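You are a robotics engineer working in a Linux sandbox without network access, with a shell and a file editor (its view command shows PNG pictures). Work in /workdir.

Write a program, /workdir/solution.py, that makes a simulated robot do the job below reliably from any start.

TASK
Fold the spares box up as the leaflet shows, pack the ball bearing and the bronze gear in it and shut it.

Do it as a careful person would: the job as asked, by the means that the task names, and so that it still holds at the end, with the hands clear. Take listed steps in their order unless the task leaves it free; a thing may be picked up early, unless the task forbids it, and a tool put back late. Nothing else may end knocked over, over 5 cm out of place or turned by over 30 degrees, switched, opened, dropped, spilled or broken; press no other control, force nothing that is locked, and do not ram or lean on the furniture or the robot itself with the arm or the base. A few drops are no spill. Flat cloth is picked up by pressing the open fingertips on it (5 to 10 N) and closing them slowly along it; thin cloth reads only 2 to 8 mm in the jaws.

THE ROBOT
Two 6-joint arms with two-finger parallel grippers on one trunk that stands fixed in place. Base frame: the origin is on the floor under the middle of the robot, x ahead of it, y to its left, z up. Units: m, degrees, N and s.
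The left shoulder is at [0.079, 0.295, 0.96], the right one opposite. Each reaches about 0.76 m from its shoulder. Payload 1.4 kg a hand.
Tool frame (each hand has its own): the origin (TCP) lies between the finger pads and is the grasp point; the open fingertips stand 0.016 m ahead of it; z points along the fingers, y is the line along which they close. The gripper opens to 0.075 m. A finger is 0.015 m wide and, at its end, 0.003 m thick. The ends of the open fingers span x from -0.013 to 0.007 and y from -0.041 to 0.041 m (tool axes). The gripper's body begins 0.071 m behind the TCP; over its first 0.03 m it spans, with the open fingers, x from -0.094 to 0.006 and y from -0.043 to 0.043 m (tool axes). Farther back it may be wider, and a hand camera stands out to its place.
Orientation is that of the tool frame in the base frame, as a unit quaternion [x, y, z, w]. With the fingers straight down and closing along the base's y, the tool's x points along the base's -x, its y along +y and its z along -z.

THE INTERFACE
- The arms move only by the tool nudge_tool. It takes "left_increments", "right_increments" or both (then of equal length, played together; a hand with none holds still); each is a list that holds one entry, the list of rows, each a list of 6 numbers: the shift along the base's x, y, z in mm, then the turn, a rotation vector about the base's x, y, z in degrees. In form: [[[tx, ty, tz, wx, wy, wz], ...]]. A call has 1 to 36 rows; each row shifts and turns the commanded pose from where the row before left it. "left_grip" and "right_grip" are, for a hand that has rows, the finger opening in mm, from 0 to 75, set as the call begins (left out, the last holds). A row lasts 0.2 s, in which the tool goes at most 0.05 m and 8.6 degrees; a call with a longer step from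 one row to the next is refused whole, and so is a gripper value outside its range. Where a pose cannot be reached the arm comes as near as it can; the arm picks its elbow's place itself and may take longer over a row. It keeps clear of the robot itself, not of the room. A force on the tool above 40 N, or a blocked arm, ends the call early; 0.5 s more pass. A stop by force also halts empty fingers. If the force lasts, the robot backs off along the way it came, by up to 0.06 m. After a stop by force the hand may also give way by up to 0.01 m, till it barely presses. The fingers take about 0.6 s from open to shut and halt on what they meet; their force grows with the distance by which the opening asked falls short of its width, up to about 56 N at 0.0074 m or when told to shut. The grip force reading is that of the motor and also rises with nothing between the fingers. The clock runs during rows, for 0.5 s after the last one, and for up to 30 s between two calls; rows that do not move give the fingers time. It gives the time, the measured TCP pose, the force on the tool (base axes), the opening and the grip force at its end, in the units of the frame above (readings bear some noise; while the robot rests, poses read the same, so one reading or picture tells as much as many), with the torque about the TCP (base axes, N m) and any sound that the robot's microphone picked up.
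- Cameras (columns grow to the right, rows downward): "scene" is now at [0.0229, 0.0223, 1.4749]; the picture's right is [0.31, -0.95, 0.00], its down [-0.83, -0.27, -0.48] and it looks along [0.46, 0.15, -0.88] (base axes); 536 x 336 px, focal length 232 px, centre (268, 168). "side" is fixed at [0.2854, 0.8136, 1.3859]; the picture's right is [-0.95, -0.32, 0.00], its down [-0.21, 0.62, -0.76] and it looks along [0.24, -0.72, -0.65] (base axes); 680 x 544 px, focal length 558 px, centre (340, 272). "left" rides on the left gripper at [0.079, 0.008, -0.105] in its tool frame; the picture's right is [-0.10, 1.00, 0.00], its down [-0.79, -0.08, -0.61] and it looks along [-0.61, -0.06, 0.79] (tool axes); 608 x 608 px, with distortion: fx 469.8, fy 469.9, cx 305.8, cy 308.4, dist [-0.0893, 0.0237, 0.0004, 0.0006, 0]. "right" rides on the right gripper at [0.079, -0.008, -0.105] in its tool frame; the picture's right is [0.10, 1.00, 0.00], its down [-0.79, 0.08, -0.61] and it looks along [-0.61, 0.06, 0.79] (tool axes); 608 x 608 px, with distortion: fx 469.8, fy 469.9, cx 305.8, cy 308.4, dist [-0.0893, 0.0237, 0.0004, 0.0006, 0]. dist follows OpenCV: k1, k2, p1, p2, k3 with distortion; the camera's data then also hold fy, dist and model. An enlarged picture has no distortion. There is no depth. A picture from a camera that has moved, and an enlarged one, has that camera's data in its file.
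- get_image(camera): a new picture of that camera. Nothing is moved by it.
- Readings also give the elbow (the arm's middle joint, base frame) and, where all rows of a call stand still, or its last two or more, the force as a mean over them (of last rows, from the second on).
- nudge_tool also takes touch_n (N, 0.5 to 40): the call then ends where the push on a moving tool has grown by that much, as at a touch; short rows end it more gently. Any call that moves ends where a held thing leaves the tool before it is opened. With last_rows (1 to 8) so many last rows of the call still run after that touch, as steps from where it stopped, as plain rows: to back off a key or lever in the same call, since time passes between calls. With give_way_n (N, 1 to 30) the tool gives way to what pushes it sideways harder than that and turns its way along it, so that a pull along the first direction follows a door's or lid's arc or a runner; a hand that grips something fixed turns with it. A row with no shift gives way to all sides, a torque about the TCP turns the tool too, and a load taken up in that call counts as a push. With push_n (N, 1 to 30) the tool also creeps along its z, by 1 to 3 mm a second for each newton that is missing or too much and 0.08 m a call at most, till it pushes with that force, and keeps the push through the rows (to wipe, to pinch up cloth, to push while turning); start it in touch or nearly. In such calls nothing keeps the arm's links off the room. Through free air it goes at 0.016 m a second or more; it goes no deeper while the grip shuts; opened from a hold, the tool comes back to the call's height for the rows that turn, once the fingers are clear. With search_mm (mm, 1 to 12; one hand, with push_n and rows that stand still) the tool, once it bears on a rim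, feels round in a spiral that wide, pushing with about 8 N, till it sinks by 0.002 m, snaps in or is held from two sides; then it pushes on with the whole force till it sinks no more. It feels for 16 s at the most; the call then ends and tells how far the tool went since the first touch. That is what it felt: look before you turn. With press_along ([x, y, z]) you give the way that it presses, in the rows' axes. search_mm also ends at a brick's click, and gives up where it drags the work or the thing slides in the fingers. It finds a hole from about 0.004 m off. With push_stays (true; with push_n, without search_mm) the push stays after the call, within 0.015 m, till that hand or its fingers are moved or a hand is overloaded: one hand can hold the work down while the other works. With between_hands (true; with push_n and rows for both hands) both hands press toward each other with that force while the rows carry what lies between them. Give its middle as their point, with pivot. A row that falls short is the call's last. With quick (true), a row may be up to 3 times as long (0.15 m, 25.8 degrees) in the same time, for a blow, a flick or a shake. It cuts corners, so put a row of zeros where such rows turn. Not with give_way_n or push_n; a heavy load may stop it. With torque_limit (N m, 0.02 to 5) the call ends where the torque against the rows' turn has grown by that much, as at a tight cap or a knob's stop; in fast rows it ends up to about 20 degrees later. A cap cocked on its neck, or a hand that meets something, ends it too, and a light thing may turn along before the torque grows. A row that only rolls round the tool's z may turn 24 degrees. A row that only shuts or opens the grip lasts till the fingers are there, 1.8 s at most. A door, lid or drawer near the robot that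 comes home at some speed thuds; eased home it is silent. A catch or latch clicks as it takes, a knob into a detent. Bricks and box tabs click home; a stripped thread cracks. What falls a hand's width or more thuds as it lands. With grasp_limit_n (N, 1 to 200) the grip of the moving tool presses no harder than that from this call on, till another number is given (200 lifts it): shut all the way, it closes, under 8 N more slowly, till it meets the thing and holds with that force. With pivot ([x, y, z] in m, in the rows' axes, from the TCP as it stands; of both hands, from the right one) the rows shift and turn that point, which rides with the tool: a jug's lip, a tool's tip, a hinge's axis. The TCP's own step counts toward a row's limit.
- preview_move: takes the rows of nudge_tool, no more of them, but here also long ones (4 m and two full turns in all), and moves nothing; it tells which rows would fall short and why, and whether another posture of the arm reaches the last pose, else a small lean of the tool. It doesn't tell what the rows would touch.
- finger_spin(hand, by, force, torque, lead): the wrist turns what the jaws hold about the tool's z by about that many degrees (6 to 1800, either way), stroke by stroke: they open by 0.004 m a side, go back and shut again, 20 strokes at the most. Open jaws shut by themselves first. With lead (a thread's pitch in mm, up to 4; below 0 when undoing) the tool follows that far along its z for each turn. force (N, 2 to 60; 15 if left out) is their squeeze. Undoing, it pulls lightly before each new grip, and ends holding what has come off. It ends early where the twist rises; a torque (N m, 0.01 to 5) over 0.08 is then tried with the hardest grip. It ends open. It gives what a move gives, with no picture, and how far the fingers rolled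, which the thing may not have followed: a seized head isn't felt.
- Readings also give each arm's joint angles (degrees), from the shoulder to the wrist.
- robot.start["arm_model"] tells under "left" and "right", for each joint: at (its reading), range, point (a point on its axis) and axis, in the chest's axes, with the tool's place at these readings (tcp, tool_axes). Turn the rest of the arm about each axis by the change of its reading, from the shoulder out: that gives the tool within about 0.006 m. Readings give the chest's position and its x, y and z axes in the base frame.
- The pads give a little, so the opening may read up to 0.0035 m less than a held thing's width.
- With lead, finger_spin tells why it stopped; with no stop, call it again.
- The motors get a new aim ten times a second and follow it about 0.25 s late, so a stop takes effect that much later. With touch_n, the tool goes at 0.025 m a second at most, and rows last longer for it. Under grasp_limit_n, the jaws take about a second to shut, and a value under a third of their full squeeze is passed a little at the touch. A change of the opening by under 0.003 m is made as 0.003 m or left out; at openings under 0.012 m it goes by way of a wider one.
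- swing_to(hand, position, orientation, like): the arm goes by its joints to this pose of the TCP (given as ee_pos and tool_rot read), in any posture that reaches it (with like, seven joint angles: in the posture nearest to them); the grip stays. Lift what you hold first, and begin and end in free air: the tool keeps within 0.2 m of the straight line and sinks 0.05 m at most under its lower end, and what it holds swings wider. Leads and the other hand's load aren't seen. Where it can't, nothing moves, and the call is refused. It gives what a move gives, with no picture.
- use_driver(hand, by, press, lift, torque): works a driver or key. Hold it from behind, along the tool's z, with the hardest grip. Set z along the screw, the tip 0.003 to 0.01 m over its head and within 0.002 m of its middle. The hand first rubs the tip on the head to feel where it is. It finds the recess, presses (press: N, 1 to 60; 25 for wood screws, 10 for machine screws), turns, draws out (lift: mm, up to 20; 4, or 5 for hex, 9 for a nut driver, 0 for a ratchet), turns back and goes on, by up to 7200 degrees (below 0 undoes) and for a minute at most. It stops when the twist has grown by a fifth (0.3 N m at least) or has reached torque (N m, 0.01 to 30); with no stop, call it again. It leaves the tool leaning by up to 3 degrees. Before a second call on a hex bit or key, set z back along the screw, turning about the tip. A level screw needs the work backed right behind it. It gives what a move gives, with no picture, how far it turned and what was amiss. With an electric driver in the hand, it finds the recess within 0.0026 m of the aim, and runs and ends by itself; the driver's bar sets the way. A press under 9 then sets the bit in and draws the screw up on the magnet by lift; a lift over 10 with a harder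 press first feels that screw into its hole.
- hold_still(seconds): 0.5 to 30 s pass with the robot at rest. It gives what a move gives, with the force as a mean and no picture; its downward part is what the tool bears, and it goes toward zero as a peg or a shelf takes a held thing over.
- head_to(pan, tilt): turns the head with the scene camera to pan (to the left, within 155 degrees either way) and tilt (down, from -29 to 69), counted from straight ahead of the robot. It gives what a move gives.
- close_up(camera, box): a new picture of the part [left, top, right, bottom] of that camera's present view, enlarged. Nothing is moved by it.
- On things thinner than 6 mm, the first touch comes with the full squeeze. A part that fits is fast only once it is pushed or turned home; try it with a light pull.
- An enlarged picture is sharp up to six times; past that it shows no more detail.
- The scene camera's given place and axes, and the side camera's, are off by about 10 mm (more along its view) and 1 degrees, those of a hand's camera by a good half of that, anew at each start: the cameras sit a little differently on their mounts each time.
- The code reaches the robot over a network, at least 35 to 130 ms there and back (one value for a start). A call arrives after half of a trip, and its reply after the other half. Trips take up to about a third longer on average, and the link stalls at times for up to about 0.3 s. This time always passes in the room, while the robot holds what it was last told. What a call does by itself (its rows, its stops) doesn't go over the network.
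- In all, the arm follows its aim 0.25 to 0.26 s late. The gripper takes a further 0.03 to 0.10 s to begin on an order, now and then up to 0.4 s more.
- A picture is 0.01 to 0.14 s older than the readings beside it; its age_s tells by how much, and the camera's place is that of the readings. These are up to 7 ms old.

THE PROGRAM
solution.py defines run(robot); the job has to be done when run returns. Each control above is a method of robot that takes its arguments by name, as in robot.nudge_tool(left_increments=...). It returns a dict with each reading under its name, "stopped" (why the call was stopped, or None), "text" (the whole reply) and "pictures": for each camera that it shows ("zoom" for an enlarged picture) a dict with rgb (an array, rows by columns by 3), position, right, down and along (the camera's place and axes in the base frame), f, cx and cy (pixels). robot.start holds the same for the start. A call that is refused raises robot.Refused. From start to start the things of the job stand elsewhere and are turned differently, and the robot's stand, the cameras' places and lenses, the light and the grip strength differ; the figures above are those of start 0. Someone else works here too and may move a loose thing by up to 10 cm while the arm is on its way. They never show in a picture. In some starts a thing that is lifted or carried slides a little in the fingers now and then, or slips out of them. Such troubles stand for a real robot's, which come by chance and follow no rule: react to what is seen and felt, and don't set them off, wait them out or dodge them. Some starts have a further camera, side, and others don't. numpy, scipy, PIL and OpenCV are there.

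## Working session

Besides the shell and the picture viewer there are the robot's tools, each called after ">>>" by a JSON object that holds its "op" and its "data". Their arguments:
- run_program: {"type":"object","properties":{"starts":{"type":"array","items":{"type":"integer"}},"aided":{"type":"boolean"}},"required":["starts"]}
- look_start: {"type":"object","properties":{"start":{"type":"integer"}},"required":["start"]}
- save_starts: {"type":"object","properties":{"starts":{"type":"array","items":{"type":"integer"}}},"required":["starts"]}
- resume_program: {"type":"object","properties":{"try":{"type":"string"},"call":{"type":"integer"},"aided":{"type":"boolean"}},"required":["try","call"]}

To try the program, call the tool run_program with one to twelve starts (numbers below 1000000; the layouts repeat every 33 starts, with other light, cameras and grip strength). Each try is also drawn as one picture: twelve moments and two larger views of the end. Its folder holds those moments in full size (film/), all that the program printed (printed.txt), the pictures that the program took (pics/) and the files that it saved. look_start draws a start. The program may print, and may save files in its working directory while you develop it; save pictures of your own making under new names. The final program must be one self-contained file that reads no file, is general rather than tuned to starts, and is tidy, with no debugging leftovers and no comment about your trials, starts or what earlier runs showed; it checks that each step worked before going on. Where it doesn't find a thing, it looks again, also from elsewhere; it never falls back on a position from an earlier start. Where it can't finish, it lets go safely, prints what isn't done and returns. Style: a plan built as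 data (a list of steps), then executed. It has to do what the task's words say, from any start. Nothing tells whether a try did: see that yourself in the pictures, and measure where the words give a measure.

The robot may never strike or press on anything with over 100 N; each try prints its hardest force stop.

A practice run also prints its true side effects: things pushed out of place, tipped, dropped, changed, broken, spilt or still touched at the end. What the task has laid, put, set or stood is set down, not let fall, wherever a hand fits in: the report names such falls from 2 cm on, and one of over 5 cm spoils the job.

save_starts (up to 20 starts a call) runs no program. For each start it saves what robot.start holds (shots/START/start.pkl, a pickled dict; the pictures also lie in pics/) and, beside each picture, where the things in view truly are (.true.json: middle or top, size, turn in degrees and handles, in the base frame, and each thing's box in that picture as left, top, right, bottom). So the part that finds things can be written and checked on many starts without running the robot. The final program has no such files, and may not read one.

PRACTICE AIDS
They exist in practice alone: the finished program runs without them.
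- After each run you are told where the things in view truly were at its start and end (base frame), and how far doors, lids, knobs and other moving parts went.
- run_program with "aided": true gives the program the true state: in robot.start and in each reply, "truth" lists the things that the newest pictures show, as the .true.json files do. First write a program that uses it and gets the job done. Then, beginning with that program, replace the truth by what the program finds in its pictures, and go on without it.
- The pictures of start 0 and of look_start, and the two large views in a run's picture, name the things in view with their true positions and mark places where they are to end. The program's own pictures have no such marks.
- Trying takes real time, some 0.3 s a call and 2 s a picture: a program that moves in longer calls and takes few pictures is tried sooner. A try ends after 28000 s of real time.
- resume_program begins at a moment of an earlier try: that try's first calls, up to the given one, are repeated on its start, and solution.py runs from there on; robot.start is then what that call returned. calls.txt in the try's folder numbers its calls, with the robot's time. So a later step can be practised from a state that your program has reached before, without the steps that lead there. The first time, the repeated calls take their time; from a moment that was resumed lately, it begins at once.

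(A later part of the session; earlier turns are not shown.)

```bash
cd /workdir; cat dev/f_plan.py dev/g_ops.py
```

```text
# ---------------------------------------------------------------- choosing how to hold the hands

# A finger by height over its tip: where its sloping edge lies along the tool's x, and how thick it is.
FIN_HEIGHT, FIN_EDGE, FIN_THICK = np.array([(0, -5.5, 2.5), (16, -20, 6), (26, -30, 8), (36, -40, 12), (56, -62, 21), (71, -95, 27)]).T
FIN_FRONT = 6.5
PARKED = {"left": (vec(290, 330, 190), down(0, (-20, 0, 0))), "right": (vec(290, -330, 190), down(0, (-20, 0, 0)))}
HOLDS = np.array([down(heading, lean * vec(cosd(way), sind(way), 0)) for heading in range(0, 360, 15)
                  for lean in (0, 12, 24, 36, 48) for way in range(0, 360, 30) if lean or not way])


def finger_points(gap=0, step=2):
    """Points along the fingers' edges, from the middle of the fingertips in the tool's axes."""
    h = np.r_[0:30:step, 30:71:5]
    edge, thick = np.interp(h, FIN_HEIGHT, FIN_EDGE), np.interp(h, FIN_HEIGHT, FIN_THICK)
    return np.concatenate([vecs(x, way * (gap / 2 + thick), -h) for x in (FIN_FRONT, edge) for way in (-1, 1)])


def lowest(R, gap=0):
    """The hand's lowest point, from the middle of the fingertips."""
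    points = finger_points(gap) @ inverse(R)
    weight = np.exp(points[..., 2].min(-1, keepdims=True) - points[..., 2]) ** 3
    return (points * weight[..., None]).sum(-2) / weight.sum(-1)[..., None]


def finger_distance(X, gap):
    x, y, h = X[..., 0], np.abs(X[..., 1]) - gap / 2, -X[..., 2]
    return np.max([x - FIN_FRONT, 0.74 * (np.interp(h, FIN_HEIGHT, FIN_EDGE) - x),
                   y - np.interp(h, FIN_HEIGHT, FIN_THICK), -y, -h, h - 71], 0)


def body_distance(X):
    return (np.abs(X - [-45, 0, -98]) - [53, 44, 27]).max(-1)


def distances(a, b):
    a, b = a.astype(np.float32), b.astype(np.float32)
    return np.sqrt(np.maximum(dot(a, a)[..., None] + dot(b, b) - 2 * a @ b.T, 0))


class Ways:
    """Possible paths of one hand, rated: 1 is ample room everywhere, below 0 won't do.

    A path begins and ends in free air. p, R and load run over the paths and their waypoints; gaps and boxes give
    the opening and the box's state at each waypoint; the fingers may touch the panels named in touched."""

    def __init__(self, arm, room, p, R, load, gaps, boxes, touched, merit=1, keep=150):
        count, length = p.shape[:2]
        R, load = np.broadcast_to(R, (count, length, 3, 3)), np.broadcast_to(load, (count, length, 6))
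        gaps, merit = np.broadcast_to(gaps, length), np.broadcast_to(merit, count)
        index = np.flatnonzero(merit > 0)
        index = index[arm.margin(arm.solve(p[index, length // 2], R[index, length // 2], 1)) > 0]
        q = arm.solve(p[index], R[index], 2)
        forced = q + arm.yielding(q, load[index])
        marks = [merit[index], (np.minimum(arm.margin(q), arm.margin(forced)).min(1) - 4) / 14,
                 (MOST_LAG - arm.lag(q, forced - q).max(1)) / 15]
        best = np.argsort(-np.minimum(*marks))[:8 * keep]
        best = best[np.minimum(*marks)[best] > -0.3]
        index, q, forced, marks = index[best], q[best], forced[best], [mark[best] for mark in marks]
        park = arm.solve(*PARKED[arm.side])
        entry = [park + t * (q[:, 0] - park) for t in (0.4, 0.6, 0.8)]
        leaving = [park + t * (q[:, -1] - park) for t in (0.8, 0.6, 0.4)]
        stages = ([(posture, gaps[0], boxes[0], ()) for posture in entry]
                  + [(q[:, k], gaps[k], boxes[k], touched if 0 < k < length - 1 else ()) for k in range(length)]
                  + [(posture, gaps[-1], boxes[-1], ()) for posture in leaving])
        marks.append(np.min([self.clearance(arm, room, *stage) for stage in stages], 0))
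        marks = np.minimum(marks, 1.3)
        score = marks.min(0) + 0.1 * marks.mean(0) - 0.1
        best = np.argsort(-score)[:keep]
        self.side, self.index, self.score, self.marks = arm.side, index[best], score[best], marks.T[best]
        self.p, self.R, self.load = p[self.index], R[self.index], load[self.index]
        self.balls = arm.balls(np.concatenate([q, forced[:, 1:-1], np.stack(entry[1:] + leaving[:2], 1)], 1)[best])

    @staticmethod
    def clearance(arm, room, q, gap, box, touched):
        p, R = arm.true_chain(q)[:2]
        balls = arm.balls(q) + (p - arm.chain(q)[0])[:, None]
        fingers = finger_points(gap)
        marks = [((balls[..., 2] - RADII).min(1) - 6) / 12, (room(balls) - RADII).min(1) / 20,
                 (p[:, 2] + (R[:, 2] @ fingers[fingers[:, 2] < -20].T).min(1) - 4) / 6]
        for names, finger_room in (([n for n in PANELS if n not in touched], 2.5), (touched, -20)):
            points = box.raised_points(names)
            if len(points) and len(p):
                X = (points - p[:, None]).astype(np.float32) @ R.astype(np.float32)
                marks += [(finger_distance(X, gap).min(1) - finger_room) / 6, (body_distance(X).min(1) - 4) / 10,
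                          ((distances(balls[:, 10:], points).min(2) - RADII[10:]).min(1) - 8) / 15]
        return np.min(marks, 0)

    def path(self, i):
        return list(zip(self.p[i], self.R[i], self.load[i]))


def best_pair(holder, worker):
    """The best paths of a hand that holds still and one that works: their rating and their numbers."""
    best = -9, 0, 0
    for i in range(len(holder.score)):
        rest = np.flatnonzero(worker.score > best[0])
        if holder.score[i] <= best[0] or not len(rest):
            break
        length = holder.p.shape[1]
        still = holder.balls[i, [length - 2, 2 * length - 3]].reshape(-1, 3)
        room = distances(worker.balls[rest], still) - np.tile(RADII, 2).astype(np.float32)
        room = ((room.min(3) - RADII).min((1, 2)) - 8) / 20
        score = np.minimum(np.minimum(room, worker.score[rest]), holder.score[i])
        if score.max() > best[0]:
            best = score.max(), i, rest[score.argmax()]
    return best


# ---------------------------------------------------------------- paths on the card

SPRING = 0.57                          # share of its deepest fold that a crease keeps
MOMENT = 1.4                           # N mm that a crease resists with, per mm of its length
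PINCH_ROLLS = (2, 9, 15, 20, 25), (4, 14, 22, 29, 35, 40)
FRONT_EARS = ["left front ear", "right front ear"]
LANDING_ROLL = -2.6                    # one finger on the card, the other on the table


def other(side):
    return HANDS[1 - HANDS.index(side)]


def leaning(R):
    return np.degrees(np.arccos(np.clip(-R[..., 2, 2], -1, 1)))


def grid(*ranges):
    return [a.ravel().astype(float) for a in np.meshgrid(*ranges)]


def stacked(ways):
    """Waypoints, each given for many paths, as arrays over the paths and their waypoints."""
    count = max(len(way[0]) for way in ways)
    return [np.stack([np.broadcast_to((*way, NO_LOAD)[k], (count, *shape)) for way in ways], 1)
            for k, shape in enumerate([(3,), (3, 3), (6,)])]


def backed(way, by=70, rise=1.0):
    """A waypoint in free air, back along the fingers and upward."""
    p, R = way[:2]
    return p + by * unit(rise * EZ - R[..., 2]), R


def crease_moment(name):
    _, low, high = extent(name)
    return MOMENT * (high - low)


def carried(name):
    """A panel and all that hang on it."""
    return [name] + [panel for child in PANELS if PANELS[child][0] == name for panel in carried(child)]


def pinching(pivot, axes, R, roll, gap, force, share=1.0, lift=0):
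    """Waypoints of open jaws whose inner finger presses on the pivot, while the outer one is rolled up round it."""
    R = rot(-roll * axes[:, 1]) @ R
    across = R[..., 1] * np.sign(R[..., 1] @ axes[:, 0])[..., None] * gap / 2
    corner = R[..., 0] * np.where(R[..., 2, :1] > 0, FIN_EDGE[0], FIN_FRONT)
    p = pivot + across + (2.5 * sind(max(roll, 0)) - corner[..., 2:]) * EZ
    return p, R, push(-force * EZ, corner + across * (1 - 2 * share)) + push(lift * EZ, across) - push(lift * EZ, -across)


def clamping(box, name, r, s, slant, flip):
    """Jaws round a panel, their tips r from its crease and s along it; slant turns the fingers in its plane."""
    origin, axes = box.panel(name)
    R = hand_axes(-vecs(cosd(slant), sind(slant), 0), vecs(-flip * sind(slant), flip * cosd(slant), 0))
    return origin + vecs(r, s, 0) @ axes.T, axes @ R


def pushing(box, name, overlap, s, R, gap, about):
    """Waypoints at which the (inner) finger reaches so far over a panel's edge and pushes on its outer face to fold
    the crease named by about; and how far off the panel's line it pushes."""
    origin, axes = box.panel(name)
    hinge, ground = box.crease(about)
    length = 42 if name == "inner wall" else extent(name)[0]
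    steep = np.radians(max(80 - np.degrees(np.arctan2(axes[2, 0], axes[2, 2])) % 360 + 360 * (axes[2, 0] < 0 < axes[2, 2]), 0))
    v, u = vec(np.cos(steep), 0, np.sin(steep)) @ axes.T, vec(-np.sin(steep), 0, np.cos(steep)) @ axes.T
    points = finger_points(0, 1)
    if gap:
        points[:, 1] = np.minimum(points[:, 1], 0) - gap / 2
    mirror = vecs(1, np.sign(R[..., 1] @ cross(axes[:, 1], EZ) + 1e-9), 1)
    points = points * mirror[:, None] @ inverse(R)
    tip = turned(R, mirror * [0, -gap / 2, 0])

    def depth(overlap):
        over = overlap[..., None] - (points - tip[:, None]) @ v
        depths = np.maximum(over * np.tan(steep), -3 * over) - (points - tip[:, None]) @ u
        return depths.min(1), points[np.arange(len(R)), depths.argmin(1)]

    overlap = np.broadcast_to(overlap, len(R))
    deep, contact = depth(overlap)
    p = origin + vecs(length, s, -CARD / 2) @ axes.T - overlap[:, None] * v + deep[:, None] * u - tip
    lever = p + contact - hinge
    lever -= axes[:, 1] * (lever @ axes[:, 1])[:, None]
    normal = unit(u + v * ((depth(overlap + 3)[0] - depth(overlap - 3)[0]) / 6)[:, None])
    force = crease_moment(about) * cross(lever, axes[:, 1]) / dot(lever, lever)[:, None]
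    return (p, R, push(force, contact)), np.degrees(np.arccos(np.clip(-dot(normal, unit(lever)), -1, 1)))


class Hands:
    def __init__(self, rig, box):
        self.rig, self.box = rig, box
        self.back_x = 680

    def room(self, points):
        x, z = points[..., 0], points[..., 2]
        body = np.hypot(np.maximum(x - 175, 0), np.maximum(z - 145, 0))
        return np.minimum(self.back_x + 0.4 * z - x, body)

    def ways(self, side, ways, gaps, boxes, touched, **options):
        return Ways(self.rig.arms[side], self.room, *stacked(ways), gaps, boxes, touched, **options)

    def park(self, *sides):
        self.rig.travel({side: self.rig.arms[side].solve(*PARKED[side]) for side in sides or HANDS})

    def enter(self, side, way, gap):
        self.rig.travel({side: self.rig.arms[side].solve(*way[:2])}, {side: gap})

    def alone(self, works):
        """The better hand for a job: rating, hand, path and the path's number."""
        choices = [(ways.score[0], ways.side, ways.path(0), ways.index[0]) for ways in map(works, HANDS) if len(ways.score)]
        return max(choices, key=lambda choice: choice[0], default=(-9,))

    def pair(self, holds, works):
        """The same with the other hand holding; its path comes last."""
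        choices = []
        for worker in map(works, HANDS):
            holder = holds(other(worker.side)) if len(worker.score) else None
            if holder and len(holder.score):
                score, i, k = best_pair(holder, worker)
                choices.append((score, worker.side, worker.path(k), worker.index[k], holder.path(i)))
        return max(choices, key=lambda choice: choice[0], default=(-9,))

    # ---- holding the card down

    def holds(self, side, spots, boxes, force=15):
        """Ways to press shut fingers on one of these spots of the base."""
        R = np.tile(HOLDS, (len(spots), 1, 1))
        corner = lowest(R)
        p = np.repeat([self.box.at("base", x, y, CARD) for x, y in spots], len(HOLDS), 0) - corner
        way = p, R, push(-force * EZ, corner)
        return self.ways(side, [backed(way)] + [way] * len(boxes) + [backed(way)], 0, boxes[:1] + boxes + boxes[-1:], (),
                         merit=1.2 - leaning(R) / 80)

    def press(self, side, path):
        p, R, load = path[1]
        self.enter(side, path[0], 0)
        self.rig.go(side, (p + 5 * EZ, R), within=2)
        self.rig.go(side, (p, R), (p, R, load), speed=14)

    def lift(self, side, path):
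        p, R = self.rig.arms[side].pose()
        self.rig.go(side, (p, path[-1][1]), (p + 8 * EZ, path[-1][1]), path[-1])
        self.park(side)

    # ---- picking a flat panel off the table

    def pinch_frames(self, name):
        crease = "wall top" if name == "inner wall" else name
        length = 48.6 if name == "inner wall" else extent(name)[0]
        origin, axes = self.box.crease(crease)
        s, heading, lean = grid((0,) if name == "inner wall" else (0, 22, -22), (90, -90), np.arange(-24, 25, 6))
        pivots = origin + vecs(length - 69, s + self.middle(name), CARD / 2) @ axes.T
        return axes, pivots, axes @ rot(vecs(lean, 0, 0)) @ rot_z(heading) @ down(0), 1.2 - np.abs(lean) / 60 - np.abs(s) / 200

    @staticmethod
    def middle(name):
        return 13 * PANELS[name][2][0] * ("wing" in name)

    def pinches(self, side, name, top):
        axes, pivots, level, merit = self.pinch_frames(name)
        ways = [pinching(pivots, axes, level, *stage) for stage in ((0, 75, 19), (top / 2, 62, 17), (top, 54, 20 - top / 5.5))]
        boxes = [self.box.folded({name: angle}) for angle in (self.box.angles[name], 0, 0.7 * top, 1.3 * top, 60)]
        return self.ways(side, [backed(ways[0])] + ways + [backed(ways[0], 80)], (75, 75, 62, 54, 70), boxes,
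                         carried(name) + FRONT_EARS * (name == "inner wall"), merit=merit, keep=1)

    def pinch(self, name, strokes, top=44):
        """One finger holds the card down inside the crease, the other lifts the panel by its edge, stroke by stroke."""
        score, side, path, i = self.alone(lambda side: self.pinches(side, name, top))
        log('pinch', name, side, '%.2f' % score, desc(path[1:2]))
        rig, arm = self.rig, self.rig.arms[side]
        axes, pivots, levels, _ = self.pinch_frames(name)
        pivot, level = pivots[i], levels[i]

        def at(roll, gap, share=1.0, lift=0, force=19, rise=0):
            p, R, load = pinching(pivot + rise * EZ, axes, level, roll, gap, force, share, lift)
            return p, R, load + push(-lift / 2 * axes[:, 0])

        def go(*stages, **options):
            nonlocal pivot
            rig.go(side, *[at(*stage) for stage in stages], **options)
            p, R = arm.pose()
            finger = p - R[:, 1] * np.sign(R[:, 1] @ axes[:, 0]) * arm.gap / 2
            pivot = pivot + axes[:, 0] * ((finger - pivot) @ axes[:, 0])
            trace.append('%.0f:g%.1f S%.0f' % (stages[-1][0], arm.gap, arm.squeeze))
            if DEBUG: st(); log(trace[-2:], axes.T @ (finger - pivot), rotvec(axes.T @ R @ level.T @ axes), arm.force)

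        def st():
            rig.robot.get_image(camera=side); b = truth_box(rig.robot, self.box); p, R = arm.pose(); y = R[:, 1] * np.sign(R[:, 1] @ axes[:, 0])
            trace.append('th%.0f a%.0f' % (b.angles[name] + b.angles['wall top'] * (name == 'inner wall'), (b.crease(name)[0] - p + y * arm.gap / 2) @ axes[:, 0]))

        def tighten(roll, share, lift, least, steps):
            """Shut the jaws in the smallest steps, till they squeeze."""
            for _ in range(steps):
                if arm.squeeze < least:
                    go((roll, arm.gap - 2, share, lift), grip=arm.opening - 3.05)
            return arm.squeeze > 2

        trace = []
        self.enter(side, path[0], 75)
        for stroke in range(strokes):
            pivot = pivots[i]
            rig.go(side, at(LANDING_ROLL, 75, force=0, rise=5), within=1.5)
            rig.go(side, at(LANDING_ROLL, 75, force=0), at(LANDING_ROLL, 75, 0.45), speed=12)
            roll = LANDING_ROLL
            if tighten(roll, 0.45, 0, 3, 12):
                for roll in PINCH_ROLLS[stroke > 0]:
                    go((roll, arm.gap - 0.5, 1, min(roll / 3, 4)), speed=40)
                    if not tighten(roll, 1, min(roll / 3, 4), 8, 3):
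                        break
            st()
            go((roll, min(arm.gap + 12, 75)), grip=min(arm.gap + 12, 75))
            go((roll / 2, 75, 1, 0, 10), (LANDING_ROLL, 75, 0.8, 0, 0), (LANDING_ROLL, 75, 0.8, 0, 0, 6), grip=75)
            st(); log('   ', '|'.join(trace)); trace = []
        rig.go(side, path[-1])
        self.park(side)

    # ---- folding a panel that the jaws hold

    def twists(self, side, name, top):
        """Ways to grip a panel, fold it to this angle and bring it back to where it will rest."""
        ear = "ear" in name
        if ear:
            r, s, flip, slant = grid((30,), (0,), (1, -1), np.r_[50:131:10, -130:-49:10])
        else:
            r, s, flip, slant = grid(extent(name)[0] * vec(0.45, 0.6), self.middle(name) + vec(0, 22, -22), (1, -1), np.arange(-40, 41, 8))
        angles = np.linspace(self.box.angles[name] if ear else 90, top, 7 if ear else 4)
        boxes = [self.box.folded({name: angle}) for angle in (*angles, (top + SPRING * top) / 2, SPRING * top)]
        ways = [clamping(box, name, r, s, slant, flip) for box in boxes]
        load = np.r_[0, 0, 0 if ear else -6, -crease_moment(name) * boxes[0].crease(name)[1][:, 1]]
        ways = [backed(ways[0]), ways[0]] + [(*way, load) for way in ways[1:-1]] + [ways[-1], backed(ways[-1])]
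        return self.ways(side, ways, [40] + [3] * len(boxes) + [30], [self.box] + boxes + boxes[-1:], carried(name),
                         merit=1.25 - np.abs(s - self.middle(name)) / 200 - np.abs(np.abs(slant) - 90 * ear) / 120)

    def twist(self, name, top, spots=None):
        works = lambda side: self.twists(side, name, top)
        choice = self.pair(lambda side: self.holds(side, spots, [self.box], 12), works) if spots else self.alone(works)
        score, side, path = choice[:3]
        log('twist', name, side, '%.2f' % score, desc(path[1:2]), desc(choice[4]) if spots else '')
        rig = self.rig
        if spots:
            self.press(other(side), choice[4])
        self.enter(side, path[0], 30 if spots else 65)
        rig.go(side, path[1], within=1.5)
        rig.grip(side, 0, grasp_limit_n=200)
        rig.go(side, *path[2:-3], speed=40)
        self.spy('top')
        rig.go(side, *path[-3:-1], speed=60)
        rig.grip(side, 30)
        rig.go(side, path[-1])
        self.park(side)
        if spots:
            self.lift(other(side), choice[4])

    def carries(self, side, name, centre, yaw):
        """Ways to grip a standing wall and slide the box by it to another place."""
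        r, s, flip, slant = grid((extent(name)[0] * 0.45,), (0, 25, -25), (1, -1), np.arange(-32, 33, 8))
        boxes = [Box(self.box.centre[:2] + t * (centre - self.box.centre[:2]), self.box.yaw + t * wrap(yaw - self.box.yaw),
                     self.box.angles) for t in np.linspace(0, 1, 4)]
        ways = [clamping(box, name, r, s, slant, flip) for box in boxes]
        ways = [backed(ways[0]), ways[0]] + [(*way, push(-2 * EZ)) for way in ways[1:]] + [backed(ways[-1])]
        return self.ways(side, ways, [40] + [3] * len(boxes) + [30], boxes[:1] + boxes + boxes[-1:], carried(name),
                         merit=1.25 - np.abs(s) / 200 - np.abs(slant) / 120, keep=1)

    def carry(self, names, centre, yaw):
        score, side, path, _ = max((self.alone(lambda side: self.carries(side, name, vec(*centre), yaw)) for name in names),
                                   key=lambda choice: choice[0])
        log('carry', side, '%.2f' % score)
        self.enter(side, path[0], 40)
        self.rig.go(side, path[1], within=1.5)
        self.rig.grip(side, 0, grasp_limit_n=200)
        self.rig.go(side, *path[2:-1], speed=70)
        self.rig.grip(side, 30)
        self.rig.go(side, path[-1])
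        self.park(side)

    # ---- pushing panels over

    def front_rolls(self, side):
        """Ways to push the front wall up, roll the inner wall over the ears and shut the jaws on both."""
        start, bent = self.box.angles["front wall"], self.box.angles["wall top"] + self.box.angles["inner wall"]
        s, heading, slant, outward = grid((0, 10, -10), (90, -90), np.arange(-24, 25, 6), (22, 30, 38))
        axes = self.box.crease("front wall")[1]
        ways, boxes, gaps, merit = [], [], [], [1.25 - np.abs(slant) / 70 - np.abs(s) / 100]
        stages = [(start + t * (90 - start), bent + 7 * (t > 0), 0, 9 + 5 * t, 0, 15 + (1 - t) * (outward - 15), "front wall")
                  for t in (0, 0.2, 0.45, 0.7, 1)]
        stages += [(91, max(58, bent + 15), 3, 14, 20, 15, "wall top"), (91, 90, 6, 15, 40, 15, "wall top"),
                   (90, 92, 30, 15, 38, 12, "inner wall"), (90, 90, 55, 14, 29, 8, "inner wall"),
                   (90, 90, 72, 14, 19, 4, "inner wall"), (90, 90, 90, 14, 9.7, 0, "inner wall")]
        for wall, top, inner, overlap, gap, lean, about in stages:
            box = self.box.folded({"front wall": wall, "wall top": top, "inner wall": inner})
            R = axes @ rot(vecs(0, lean, 0)) @ rot(vecs(slant, 0, 0)) @ rot_z(heading) @ down(0)
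            way, wedge = pushing(box, "inner wall", overlap, s, R, gap, about)
            ways.append(way if 0 < len(ways) and inner < 40 else way[:2])
            boxes.append(box)
            gaps.append(gap)
            merit += [(wedge - 30) / 10] if len(ways) == 1 else []
            merit.append((way[0][:, 2] + lowest(R, gap)[:, 2]) / 2)
        before = ways[0][0] + 12 * axes[:, 0], ways[0][1]
        return self.ways(side, [backed(before), before] + ways + [backed(ways[-1])], [0, 0] + gaps + [34], boxes[:1] * 2 + boxes + boxes[-1:],
                         carried("front wall") + FRONT_EARS, merit=np.min(merit, 0)), gaps

    def roll_front(self):
        spots = [(x, y) for x in (0, 30, -30) for y in (30, 50)]
        score, side, path, _, hold = self.pair(lambda side: self.holds(side, spots, [self.box]), lambda side: self.front_rolls(side)[0])
        log('roll', side, '%.2f' % score, desc(path[1:2]), desc(hold))
        rig, arm, gaps = self.rig, self.rig.arms[side], self.front_rolls(side)[1]
        self.press(other(side), hold)
        self.enter(side, path[0], 0)
        rig.go(side, path[1], within=1.5, grasp_limit_n=200)
        for way, gap in zip(path[2:-1], gaps[:-1] + [0]):
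            rig.follow(side, [way], grip=gap)
            self.spy('g%d' % gap, side)
        arm.trim = np.zeros(6)
        rig.grip(side, 34)
        rig.go(side, path[-1])
        self.park(side)
        self.lift(other(side), hold)

    def lid_lifts(self, side):
        """Ways to raise the lid off the table by its upright flap."""
        r, s, flip, slant = grid((17,), (0, 22, -22), (1, -1), np.arange(-32, 33, 8))
        flap = self.box.angles["lid flap"]
        boxes = [self.box.folded({"back wall": wall, "lid flap": flap - bend}) for wall, bend in ((0, 0), (16, 6), (32, 12), (48, 18), (24, 0))]
        ways = [clamping(box, "lid flap", r, s, slant, flip) for box in boxes]
        return self.ways(side, [backed(ways[0])] + ways + [backed(ways[-1])], [40] + [3] * len(boxes) + [30], boxes[:1] + boxes + boxes[-1:],
                         ["lid flap"], merit=1.25 - np.abs(s) / 200 - np.abs(slant) / 120)

    def lift_lid(self):
        spots = [(x, y) for x in (0, 30, -30) for y in (-10, -30)]
        score, side, path, _, hold = self.pair(lambda side: self.holds(side, spots, [self.box]), self.lid_lifts)
        log('lift lid', side, '%.2f' % score, desc(path[1:2]), desc(hold))
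        rig = self.rig
        self.press(other(side), hold)
        self.enter(side, path[0], 40)
        rig.go(side, path[1], within=1.5)
        rig.grip(side, 0, grasp_limit_n=200)
        rig.go(side, *path[2:-2], speed=70)
        self.spy('top')
        rig.go(side, path[-2], speed=90)
        rig.grip(side, 30)
        rig.go(side, path[-1])
        self.park(side)
        self.lift(other(side), hold)

    def lid_sweeps(self, side, stages, slack):
        """Ways to push the lid through these angles of the back wall and the lid, and to leave it at the slack ones."""
        R, s = np.tile(HOLDS, (3, 1, 1)), np.repeat([0, 35, -35], len(HOLDS))
        boxes = [self.box.folded({"back wall": wall, "lid": lid}) for wall, lid in stages + slack]
        pushes = [pushing(box, "lid", 18, s, R, 0, "lid" if box.angles["lid"] > 12 else "back wall") for box in boxes]
        ways = [way for way, _ in pushes]
        before, after = [(ways[k][0] - 14 * boxes[k].panel("lid")[1][:, 2] * [1, 1, k == -1 and slack[-1][1] > 45], R) for k in (0, -1)]
        merit = np.min([(pushes[0][1] - 36) / 10, 1.25 - np.abs(s) / 150], 0)
        return self.ways(side, [backed(before), before] + ways + [after, backed(after)], 0, boxes[:1] * 2 + boxes + boxes[-1:] * 2,
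                         ["lid", "lid flap"], merit=merit)

    def sweep_lid(self, stages, slack):
        spots = [(x, y) for x in (0, 30, -30) for y in (-25, -45)]
        score, side, path, _, hold = self.pair(lambda side: self.holds(side, spots, [self.box]), lambda side: self.lid_sweeps(side, stages, slack))
        log('sweep lid', side, '%.2f' % score, desc(path[1:2]), desc(hold))
        rig = self.rig
        self.press(other(side), hold)
        self.enter(side, path[0], 0)
        rig.go(side, path[1], within=1.5)
        rig.go(side, *path[2:2 + len(stages)], speed=70)
        self.spy('top')
        rig.go(side, *path[2 + len(stages):], speed=90)
        self.park(side)
        self.lift(other(side), hold)
```

```bash
cd /workdir; cat dev/x_dbg.py dev/h5.py dev/h3.py; cat dev/c_view.py; ls runs | tail -5
```

```text
import pickle, copy, os
np.set_printoptions(precision=1, suppress=True, linewidth=200)
LOG=open('log.txt','w')
def log(*a): print(*a,file=LOG,flush=True)
LOC={'spares box':(0,0),'spares box lid':(0,193.2),'spares box inner wall':(0,-150.8),'spares box front wall':(0,-99.1),'spares box back wall':(0,99.2),'spares box lid flap':(0,282.5),'spares box left side':(-99.2,0),'spares box right side':(99.2,0),'spares box wall top':(0,-125.1),'spares box left back ear':(-99,98.7),'spares box right back ear':(99,98.7),'spares box left front ear':(-99,-101.7),'spares box right front ear':(99,-101.7),'spares box left lid wing':(-89,196.2),'spares box right lid wing':(89,196.2)}
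def truth_flat(truth):
    T={t['name']:t for t in truth}
    A=np.array([complex(*LOC[k]) for k in LOC if k in T]); B=np.array([complex(*T[k]['centre'][:2]) for k in LOC if k in T])*1000
    yaw=np.angle(((B-B.mean())*np.conj(A-A.mean())).sum()); c=B.mean()-A.mean()*np.exp(1j*yaw)
    return vec(c.real,c.imag,0),np.degrees(yaw)
SHORT={'right side':'RS','left side':'LS','right back ear':'RBE','left back ear':'LBE','right front ear':'RFE','left front ear':'LFE','front wall':'FW','wall top':'TOP','inner wall':'IW','back wall':'BW','lid':'LID','lid flap':'FLAP','right lid wing':'RW','left lid wing':'LW'}
class Spy:
    """wraps robot: counts calls, keeps truth"""
    def __init__(s,robot,n=0): s.r=robot; s.start=robot.start; s.n=n; s.T={}; s.take(robot.start)
    def take(s,r):
        s.fresh=set()
        for t in r.get('truth') or []: s.T[t['name']]=t; s.fresh.add(t['name'])
        if 'clock' in r: s.clock=r['clock']
        for l in r['text'].split('\n'):
            if any(w in l.lower() for w in('sound','heard','click','thud','microph')): log('   ##',l)
    def __getattr__(s,name):
        def f(**kw):
            r=getattr(s.r,name)(**kw); s.n+=1; s.take(r)
            if r.get('stopped'): log('   ## STOPPED',r['stopped'])
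            return r
        return f
    def state(s):
        o=[]
        b=s.T.get('spares box')
        if b: o.append('box %s %s%s%s'%(to_world(b['centre']).round().astype(int).tolist(),b['yaw'],' tilt %s'%b['tilt'] if b['tilt'] else '','' if 'spares box' in s.fresh else '?'))
        for k,v in SHORT.items():
            t=s.T.get('spares box '+k)
            if t and abs(t['now'])>0.5: o.append('%s %.0f%s'%(v,t['now'],'' if 'spares box '+k in s.fresh else '?'))
        return ' '.join(o)
def say(rig,tag,*sides,frame=None):
    o=[]
    for h in sides:
        a=rig.arms[h]; p,R=a.pose(); e=p-a.goal[0] if a.goal else p*0
        if frame is not None: p=frame[1].T@(p-frame[0]); e=frame[1].T@e
        o.append('%s p%s e%s F%s g%.1f'%(h[0].upper(),p,e,a.force,a.gap))
    log('%3d %5.1f'%(rig.robot.n,rig.robot.clock),tag,*o,rig.robot.state())
def shot(rig,name,P=None,half=150,cam='side'):
    if P is None: p=rig.robot.get_image(camera=cam)['pictures'][cam]
    else:
        v=rig.side if cam=='side' else rig.scene
        u,w=v.project(P); H,W=v.rgb.shape[:2]; hw=half*v.f[0]/((P-v.p)@v.R[:,2]); hh=hw*H/W
        u=np.clip(u,hw,W-hw); w=np.clip(w,hh,H-hh)
        p=rig.robot.close_up(camera=cam,box=[int(u-hw),int(w-hh),int(u+hw),int(w+hh)])['pictures']['zoom']
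    cv2.imwrite(name+'.png',np.asarray(p['rgb'])[:,:,::-1]); return p
def save(obj,rig,name):
    r=rig.robot; rig.robot=None
    def strip(o): return o
    import io
    class P(pickle.Pickler):
        def reducer_override(s,o):
            if type(o).__name__ in CLASSES and not isinstance(o,type): return (list,(),None,iter(['@',type(o).__name__,o.__dict__]))
            return NotImplemented
    with open(name+'.pkl','wb') as f: P(f).dump((obj,r.n,r.T))
    rig.robot=r; log('== saved',name,'at call',r.n)
CLASSES=('Arm','View','Rig','Box','Job')
def load(path,robot):
    obj,n,T=pickle.load(open(path,'rb')); memo={}
    def fix(o):
        if isinstance(o,list) and len(o)==3 and isinstance(o[0],str) and o[0]=='@':
            if id(o) not in memo:
                c=globals()[o[1]]; x=c.__new__(c); memo[id(o)]=x; x.__dict__.update(fix(o[2]))
            return memo[id(o)]
        if isinstance(o,dict): return {k:fix(v) for k,v in o.items()}
        if isinstance(o,list): return [fix(v) for v in o]
        if isinstance(o,tuple): return tuple(fix(v) for v in o)
        return o
    spy=Spy(robot,n); spy.T={**T,**spy.T}
    return fix(obj),spy
def truth_box(spy,old=None):
    """Box from the newest truth"""
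    T=spy.T; ang={k:T['spares box '+k]['now'] for k in PANELS if 'spares box '+k in T}
    b=Box((0,0),0,ang); A=[];B=[]
    for k in PANELS:
        n='spares box'+('' if k=='base' else ' '+k)
        if n in spy.fresh:
            x,y=LOC[n]; p=b.at(k,x,y,1.5); A.append(complex(*p[:2])); B.append(complex(*T[n]['centre'][:2])*1000)
    A=np.array(A);B=np.array(B)
    if len(A)<4: return old
    yaw=np.angle(((B-B.mean())*np.conj(A-A.mean())).sum()); c=B.mean()-A.mean()*np.exp(1j*yaw)
    return Box((c.real,c.imag),np.degrees(yaw),ang)
class Lab:
    def __init__(s,robot,path):
        s.rig,s.robot=load('/workdir/runs/'+path+'.pkl',robot); s.rig.robot=s.robot; s.k=0
        for a in s.rig.arms.values():
            if a.goal and len(a.goal[2])==3: a.goal=(*a.goal[:2],push(a.goal[2]))
            if not hasattr(a,'trim'): a.trim=np.zeros(6)
            if not hasattr(a,'give'): a.give=np.zeros(6)
            if a.tips_seen: a.tips_seen[0].rgb=a.tips_seen[0].smooth=None
        s.box=getattr(s.rig,'box',None) or Box(s.rig.c,s.rig.yaw)
    def B(s,*p): return s.box.at('base',*p)
    def D(s,*p): return rot_z(s.box.yaw)@vec(*p)
    def look(s,tag,*h,cam='side',at=(0,0,30),half=190,update=False):
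        if cam in('side','scene'): shot(s.rig,'h%02d'%s.k,s.B(*at),half,cam)
        else: cv2.imwrite('h%02d.png'%s.k,np.asarray(s.robot.get_image(camera=cam)['pictures'][cam]['rgb'])[:,:,::-1])
        say(s.rig,'h%02d '%s.k+tag,*h,frame=(s.box.centre,rot_z(s.box.yaw))); s.k+=1
        if update: s.box=truth_box(s.robot,s.box)
    def save(s,name): s.rig.box=s.box; save(s.rig,s.rig,name)
    def resync(s,n):
        """use an older pickle at a later call: put the commands at known places"""
        s.robot.n=n; r=s.robot.hold_still(seconds=0.5); s.rig.note(r)
        for h,a in s.rig.arms.items():
            p=np.array(r[h+'_ee_pos'])+[0,0,0.005]; r2=s.robot.swing_to(hand=h,position=p.tolist(),orientation=list(r[h+'_tool_rot'])); s.rig.note(r2)
            R=Rotation.from_quat(r[h+'_tool_rot']).as_matrix()
            a.command=a.invert(a.chain,to_world(p)+R@TIP,R)[0]; a.wanted=a.q.copy(); a.offset=a.command-a.q; a.goal=None
        s.robot.get_image(camera='side'); s.box=truth_box(s.robot,s.box)
def tipforce(arm):
    """force at the tips from joint deflection, assuming a point contact"""
    p,R,axes,points=arm.chain(arm.q); J=cross(axes,p-points); w=1/(STIFFNESS*arm.friction(arm.q))
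    return np.linalg.lstsq(J*w[:,None],(arm.command-arm.q-arm.sag)*STIFFNESS*w,rcond=None)[0]
def desc(path):
    p,R=path[len(path)//2][:2]; z=-R[:,2]
    return 'hd%4.0f lean%3.0f az%4.0f'%(np.degrees(np.arctan2(-R[1,0],-R[0,0])),leaning(R),np.degrees(np.arctan2(z[1],z[0])))
def lab(robot,path):
    L=Lab(robot,path); H=Hands(L.rig,L.box); H.spy=lambda tag,*h: L.look(tag,*h)
    def see(tag):
        L.robot.get_image(camera='scene'); L.box=H.box=truth_box(L.robot,L.box); log(L.robot.n,'%.0f'%L.robot.clock,tag,L.robot.state())
    return L,H,see
DEBUG=0
def grasping(box,name,s,level,x,gap,theta,W,share=1.0,H=0,rise=0,f=None):
    """hand rigid with the panel: inner finger x from the crease"""
    origin,axes=box.crease(name); length=extent(name)[0]-3*(name=='inner wall')
    low=-np.degrees(2.7/gap)
    turn=rot(-theta*axes[:,1]); R=turn@rot(-low*axes[:,1])@level
    corner=R[...,0]*np.where(R[...,2,:1]>0,FIN_EDGE[0],FIN_FRONT)
    lowest=turned(level,vecs(np.where(level[...,2,0]>0,FIN_EDGE[0],FIN_FRONT),0,0))[...,2:]
    centre=vecs((x+length)/2,s,0.1)@axes.T-lowest*EZ
    p=origin+centre@turn.T+rise*EZ
    across=R[...,1]*np.sign(R[...,1]@axes[:,0])[...,None]*gap/2
    if f is None: load=push(-W*EZ-H*axes[:,0],corner+across*(1-2*share))
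    else: load=push(-W*EZ-H*axes[:,0],origin+vecs(0,s,0)@axes.T+corner-(corner@EZ)[...,None]*EZ-p)+np.r_[0,0,0,-f*crease_moment(name)*axes[:,1]]
    return p,R,load
def probe(self,name,variants,LEAN,top=13):
    rig=self.rig; length=extent(name)[0]-3*(name=='inner wall')
    origin,axes=self.box.crease(name)
    s,heading,lean=grid((0,) if name=="inner wall" else (0,22,-22),(90,-90),LEAN); s=s+self.middle(name)
    level=axes@rot(vecs(lean,0,0))@rot_z(heading)@down(0)
    def works(h):
        ways=[grasping(self.box,name,s,level,4,length,t,8,f=.5) for t in(0,top/2,top)]
        boxes=[self.box.folded({name:t}) for t in(0,0,top/2,top,top/2)]
        return self.ways(h,[backed(ways[0])]+ways+[backed(ways[0],80)],(60,length,length,length,60),boxes,carried(name),merit=1.2-np.abs(lean)/60-np.abs(s-self.middle(name))/200,keep=1)
    c=self.alone(works)
    if c[0]<-5: log('no way',name,c[0]); return
    score,side,path,i=c
    log('probe',name,side,'score %.2f lean %d s %d'%(score,lean[i],s[i]))
    arm,s,level=rig.arms[side],s[i],level[i]
    def note(look=True):
        p,R=arm.pose(); y=R[:,1]*np.sign(R[:,1]@axes[:,0])
        t='r%.1f g%.1f S%.0f F%.0f'%(np.degrees(np.arcsin(y[2])),arm.gap,arm.squeeze,norm(arm.force))
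        if look:
            rig.robot.get_image(camera='scene')
            if 'spares box '+name not in rig.robot.fresh: rig.robot.get_image(camera=side)
            b=self.box=truth_box(rig.robot,self.box)
            t+=' th%.1f%s'%(b.angles[name],'' if 'spares box '+name in rig.robot.fresh else '?')
        trace.append(t)
    self.enter(side,path[0],length+11)
    for v in variants:
        v={**dict(W1=9,W=21,up=.55,x=2.5,H0=4,H=5.5,W2=17,step=3.05,drag=6),**v}; trace=[]; x=v['x']; g1=length-x; g0=g1+10; box=self.box.folded({name:0})
        at=lambda *a,**k: grasping(box,name,s,level,x,*a,**k)
        def roll(): R=arm.pose()[1]; return np.degrees(np.arcsin(R[2,1]*np.sign(R[:,1]@axes[:,0])))
        def moved(d): return Box(box.centre+d*axes[:,0],box.yaw)
        try:
            box=moved(1)
            rig.go(side,at(g0,0,0,rise=4),within=1.5,grip=g0,grasp_limit_n=200)
            rig.go(side,at(g0,0,0),at(g0,0,v['W1'],.4),speed=12)
            box=moved(-3)
            rig.go(side,at(g1+5,0,v['W1'],.4),grip=g1+5)
            rig.go(side,at(g1,0,v['W1'],.4),grip=g1+.5); note(False); ref=roll()
            p,R=arm.pose(); box=moved((p-arm.goal[0])@axes[:,0])
            th=0; rr=[]
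            for k in range(8):
                rig.go(side,at(g1,th,v['W'],.8,v['H0']),speed=12); rise=roll()-ref; rr.append('%.1f'%rise)
                if rise>v['up']-.2: break
                th+=np.clip(v['up']+.1-rise,.4,1.0)
            trace.append(' '.join(rr))
            rig.grip(side,g1+.5-v['step'],rows=2); note(False)
            p,R=arm.pose(); box=moved((p-arm.goal[0])@axes[:,0]-v['drag']/3); w1=at(g1,th+4,v['W'],f=.3,H=v['H']+1); box=moved(-v['drag']*2/3)
            rig.go(side,w1,at(g1,th+top,v['W2'],f=1,H=v['H']),speed=30); note()
            rig.go(side,at(g1,2,v['W2'],f=0),speed=30)
            rig.go(side,at(g1,0,0),at(g0,0,0,rise=7),grip=g0); note()
        except Failed as e:
            trace.append('FAILED '+str(e)[20:90]); rig.go(side,at(g0,0,0,rise=15),grip=g0); note()
        log({k:v[k] for k in('W','up','x','H0','H','W2','drag')}.values(),' | '.join(trace))
    rig.go(side,path[-1]); self.park(side)
def run(robot):
    L,H,see=lab(robot,'017_start6/drag')
    H.park(); see('start')
    V=[{},dict(H0=0),dict(drag=0,H=4),dict(x=1),dict(x=1,H0=6,W=24,W2=19,H=6)]
    for name,lean in(('right side',(0,)),('right side',(6,-6)),('lid flap',(0,)),('lid flap',(12,-12)),('right lid wing',(0,6,-6))):
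        try: probe(H,name,V,lean); see('')
        except Failed as e: log('FAILED',e); L.look('f'); H.park()
DEBUG=1
def run(robot):
    L,H,see=lab(robot,'017_start6/drag')
    H.park(); see('start')
    try:
        H.pinch('right side',3); see('pinched'); L.look('p')
    except Exception as e:
        import traceback; log('FAILED',e); L.look('f')
# ---------------------------------------------------------------- pictures

class View:
    """A picture with its camera: place p and axes R (right, down, along) in the world."""

    def __init__(self, picture):
        self.rgb = np.asarray(picture["rgb"])
        self.p = to_world(picture["position"])
        self.R = Rotation.from_matrix(np.c_[picture["right"], picture["down"], picture["along"]]).as_matrix()
        self.f = vec(picture["f"], picture.get("fy") or picture["f"])
        self.centre = vec(picture["cx"], picture["cy"])
        self.dist = np.array(picture["dist"] if picture.get("dist") is not None else [0] * 5, float)
        self.smooth = cv2.GaussianBlur(self.rgb.astype(np.float32), (0, 0), 0.7)

    def pixels(self, X):
        """Pixels of points in the camera's frame."""
        depth = np.maximum(X[..., 2], 1)
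        x, y = X[..., 0] / depth, X[..., 1] / depth
        k1, k2, p1, p2, _ = self.dist
        r = np.minimum(x * x + y * y, 1.5)
        g = 1 + k1 * r + k2 * r * r
        x, y = x * g + 2 * p1 * x * y + p2 * (r + 2 * x * x), y * g + p1 * (r + 2 * y * y) + 2 * p2 * x * y
        return np.stack([x, y], -1) * self.f + self.centre

    def project(self, P):
        return self.pixels((P - self.p) @ self.R)

    def sample(self, uv, image=None):
        """Colours at these pixels; NaN outside the picture."""
        uv = np.clip(uv - 0.5, -50, 5000).astype(np.float32)
        return cv2.remap(self.smooth if image is None else image, uv[..., 0], uv[..., 1], cv2.INTER_LINEAR,
                         borderMode=cv2.BORDER_CONSTANT, borderValue=(np.nan,) * 4)


def blueness(rgb):
    return (rgb[..., 2] - rgb[..., 0]) / (rgb.sum(-1) + 30)


# Outline of the flat blank's right half in the box's frame: x to the right side, y toward the lid.
CARD = 3.0
OUTLINE = [[(0, -170.2), (24, -170.2)], [(27, -173.2), (57, -173.2)], [(61, -170.2), (70.6, -170.2), (73.5, -122.5)],
           [(79.9, -90), (79.9, -130.8), (109.5, -130.8), (119.3, -111), (119.3, -74)], [(121.3, -73), (121.3, 73)],
           [(119.3, 74), (119.3, 104.9), (109.3, 124.9), (79.9, 124.9)],
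           [(72, 127.6), (81.1, 130.1), (90.1, 137.8), (99.2, 150.4), (108.4, 168), (108.4, 242.7), (72, 256.2)],
           [(66, 264.5), (55.1, 299), (0, 299)]]


def outline_points(step=3.0):
    """Points on the top face's outline, and the direction of the outline at each."""
    points, ways = [], []
    for line in OUTLINE:
        for a, b in zip(np.array(line[:-1]), np.array(line[1:])):
            length, way = np.linalg.norm(b - a), unit(b - a)
            for t in np.linspace(2, length - 2, max(2, int(length / step))):
                x, y = a + t * way
                points += [(x, y, CARD), (-x, y, CARD)]
                ways += [(way[0], way[1], 0), (way[0], -way[1], 0)]
    return np.array(points), np.array(ways)


def find_edges(view, X, ways, reach):
    """Card-to-table edges near the outline points X (camera frame): pixels, normals, which were found."""
    uv = view.pixels(X)
    along = view.pixels(X + ways) - uv
    normal = np.c_[-along[:, 1], along[:, 0]] / (np.linalg.norm(along, axis=1)[:, None] + 1e-9)
    steps = np.arange(-reach - 6, reach + 6.1, 0.5)
    rgb = view.sample(uv[:, None] + steps[None, :, None] * normal[:, None])
    blue, tint = rgb[..., 2] - rgb[..., 0], blueness(rgb)
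    plausible = (tint[:, 6:-18] > 0.08) & (np.minimum(tint[:, 18:-6], tint[:, 24:]) < -0.04)
    drop = np.where(plausible, np.nan_to_num(blue[:, 10:-14] - blue[:, 14:-10]), 0)
    best = np.argmax(drop * (1 - 0.3 * np.abs(steps[12:-12]) / reach), 1)
    rows = np.arange(len(best))
    found = (drop[rows, best] > 10) & (X[:, 2] > 30) & (best > 0) & (best < drop.shape[1] - 1)
    shift = steps[12:-12][best]
    if reach <= 4:
        level = np.nan_to_num(blue - 0.5 * blue[rows, best + 5][:, None])
        away = np.where((level[:, :-1] > 0) & (level[:, 1:] <= 0), np.abs(steps[:-1] - shift[:, None]), 99)
        k = away.argmin(1)
        found &= away[rows, k] < 3
        shift = steps[k] + 0.5 * level[rows, k] / (level[rows, k] - level[rows, k + 1] + 1e-9)
    return uv + shift[:, None] * normal, normal, found


def locate_camera(view, points, ways, about, reaches=(40, 30, 20, 12, 8, 4, 3, 3)):
    """Move the view's camera till the outline (world frame) lies on the edges. Gives the fit's covariance or None."""
    for reach in reaches:
        target, normal, found = find_edges(view, (points - view.p) @ view.R, ways @ view.R, reach)
        if found.sum() < 40:
            return None
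        target, normal = target[found], normal[found]
        sigma = max(reach / 5, 0.5)
        for _ in range(4):
            X = (points[found] - view.p) @ view.R
            uv = view.pixels(X)
            miss = ((target - uv) * normal).sum(1)
            slope = np.stack([((view.pixels(X + 0.01 * e) - uv) * normal).sum(1) * 100 for e in np.eye(3)], 1)
            J = -np.c_[slope, np.radians(cross(X - about, slope))]
            weight = 1 / (sigma ** 2 + miss ** 2)
            H = J.T @ (J * weight[:, None]) + np.diag([1 / 10 ** 2] * 3 + [1 / 3 ** 2] * 3) * (10 if reach > 10 else 1)
            step = np.linalg.solve(H, J.T @ (weight * miss))
            pivot = view.p + view.R @ (about + step[:3])
            view.R = view.R @ rot(step[3:])
            view.p = pivot - view.R @ about
    close = np.abs(miss) < 1.2
    return np.linalg.inv(H) if close.sum() >= 60 and close.mean() > 0.7 else None


def find_fingertips(views, expected):
    """The two fingertips' ends in pictures of one hand camera: what stays dark while the background changes."""
    bright = np.max([v.smooth.max(2) for v in views], 0)
    tips = []
    for u, v in expected.astype(int):
        patch = cv2.resize(bright[v - 50:v + 70, u - 55:u + 55], None, fx=4, fy=4, interpolation=cv2.INTER_LINEAR)
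        finger, ground = np.percentile(patch[-120:], 12), np.percentile(patch[:80], 30)
        count, labels, stats, _ = cv2.connectedComponentsWithStats((patch < (finger + ground) / 2).astype(np.uint8))
        if count < 2:
            return None
        blob = labels == 1 + np.argmax(stats[1:, cv2.CC_STAT_AREA])
        top = np.flatnonzero(blob.sum(1) >= 6)[0]
        columns = np.flatnonzero(blob[min(top + 16, len(blob) - 1)])
        if top == 0 or not 25 < len(columns) < 70:
            return None
        tips.append((u - 55 + (columns.mean() + 0.5) / 4, v - 50 + top / 4))
    return np.array(tips)


044_start6
045_start6
046_start6
047_start6
048_start6
```

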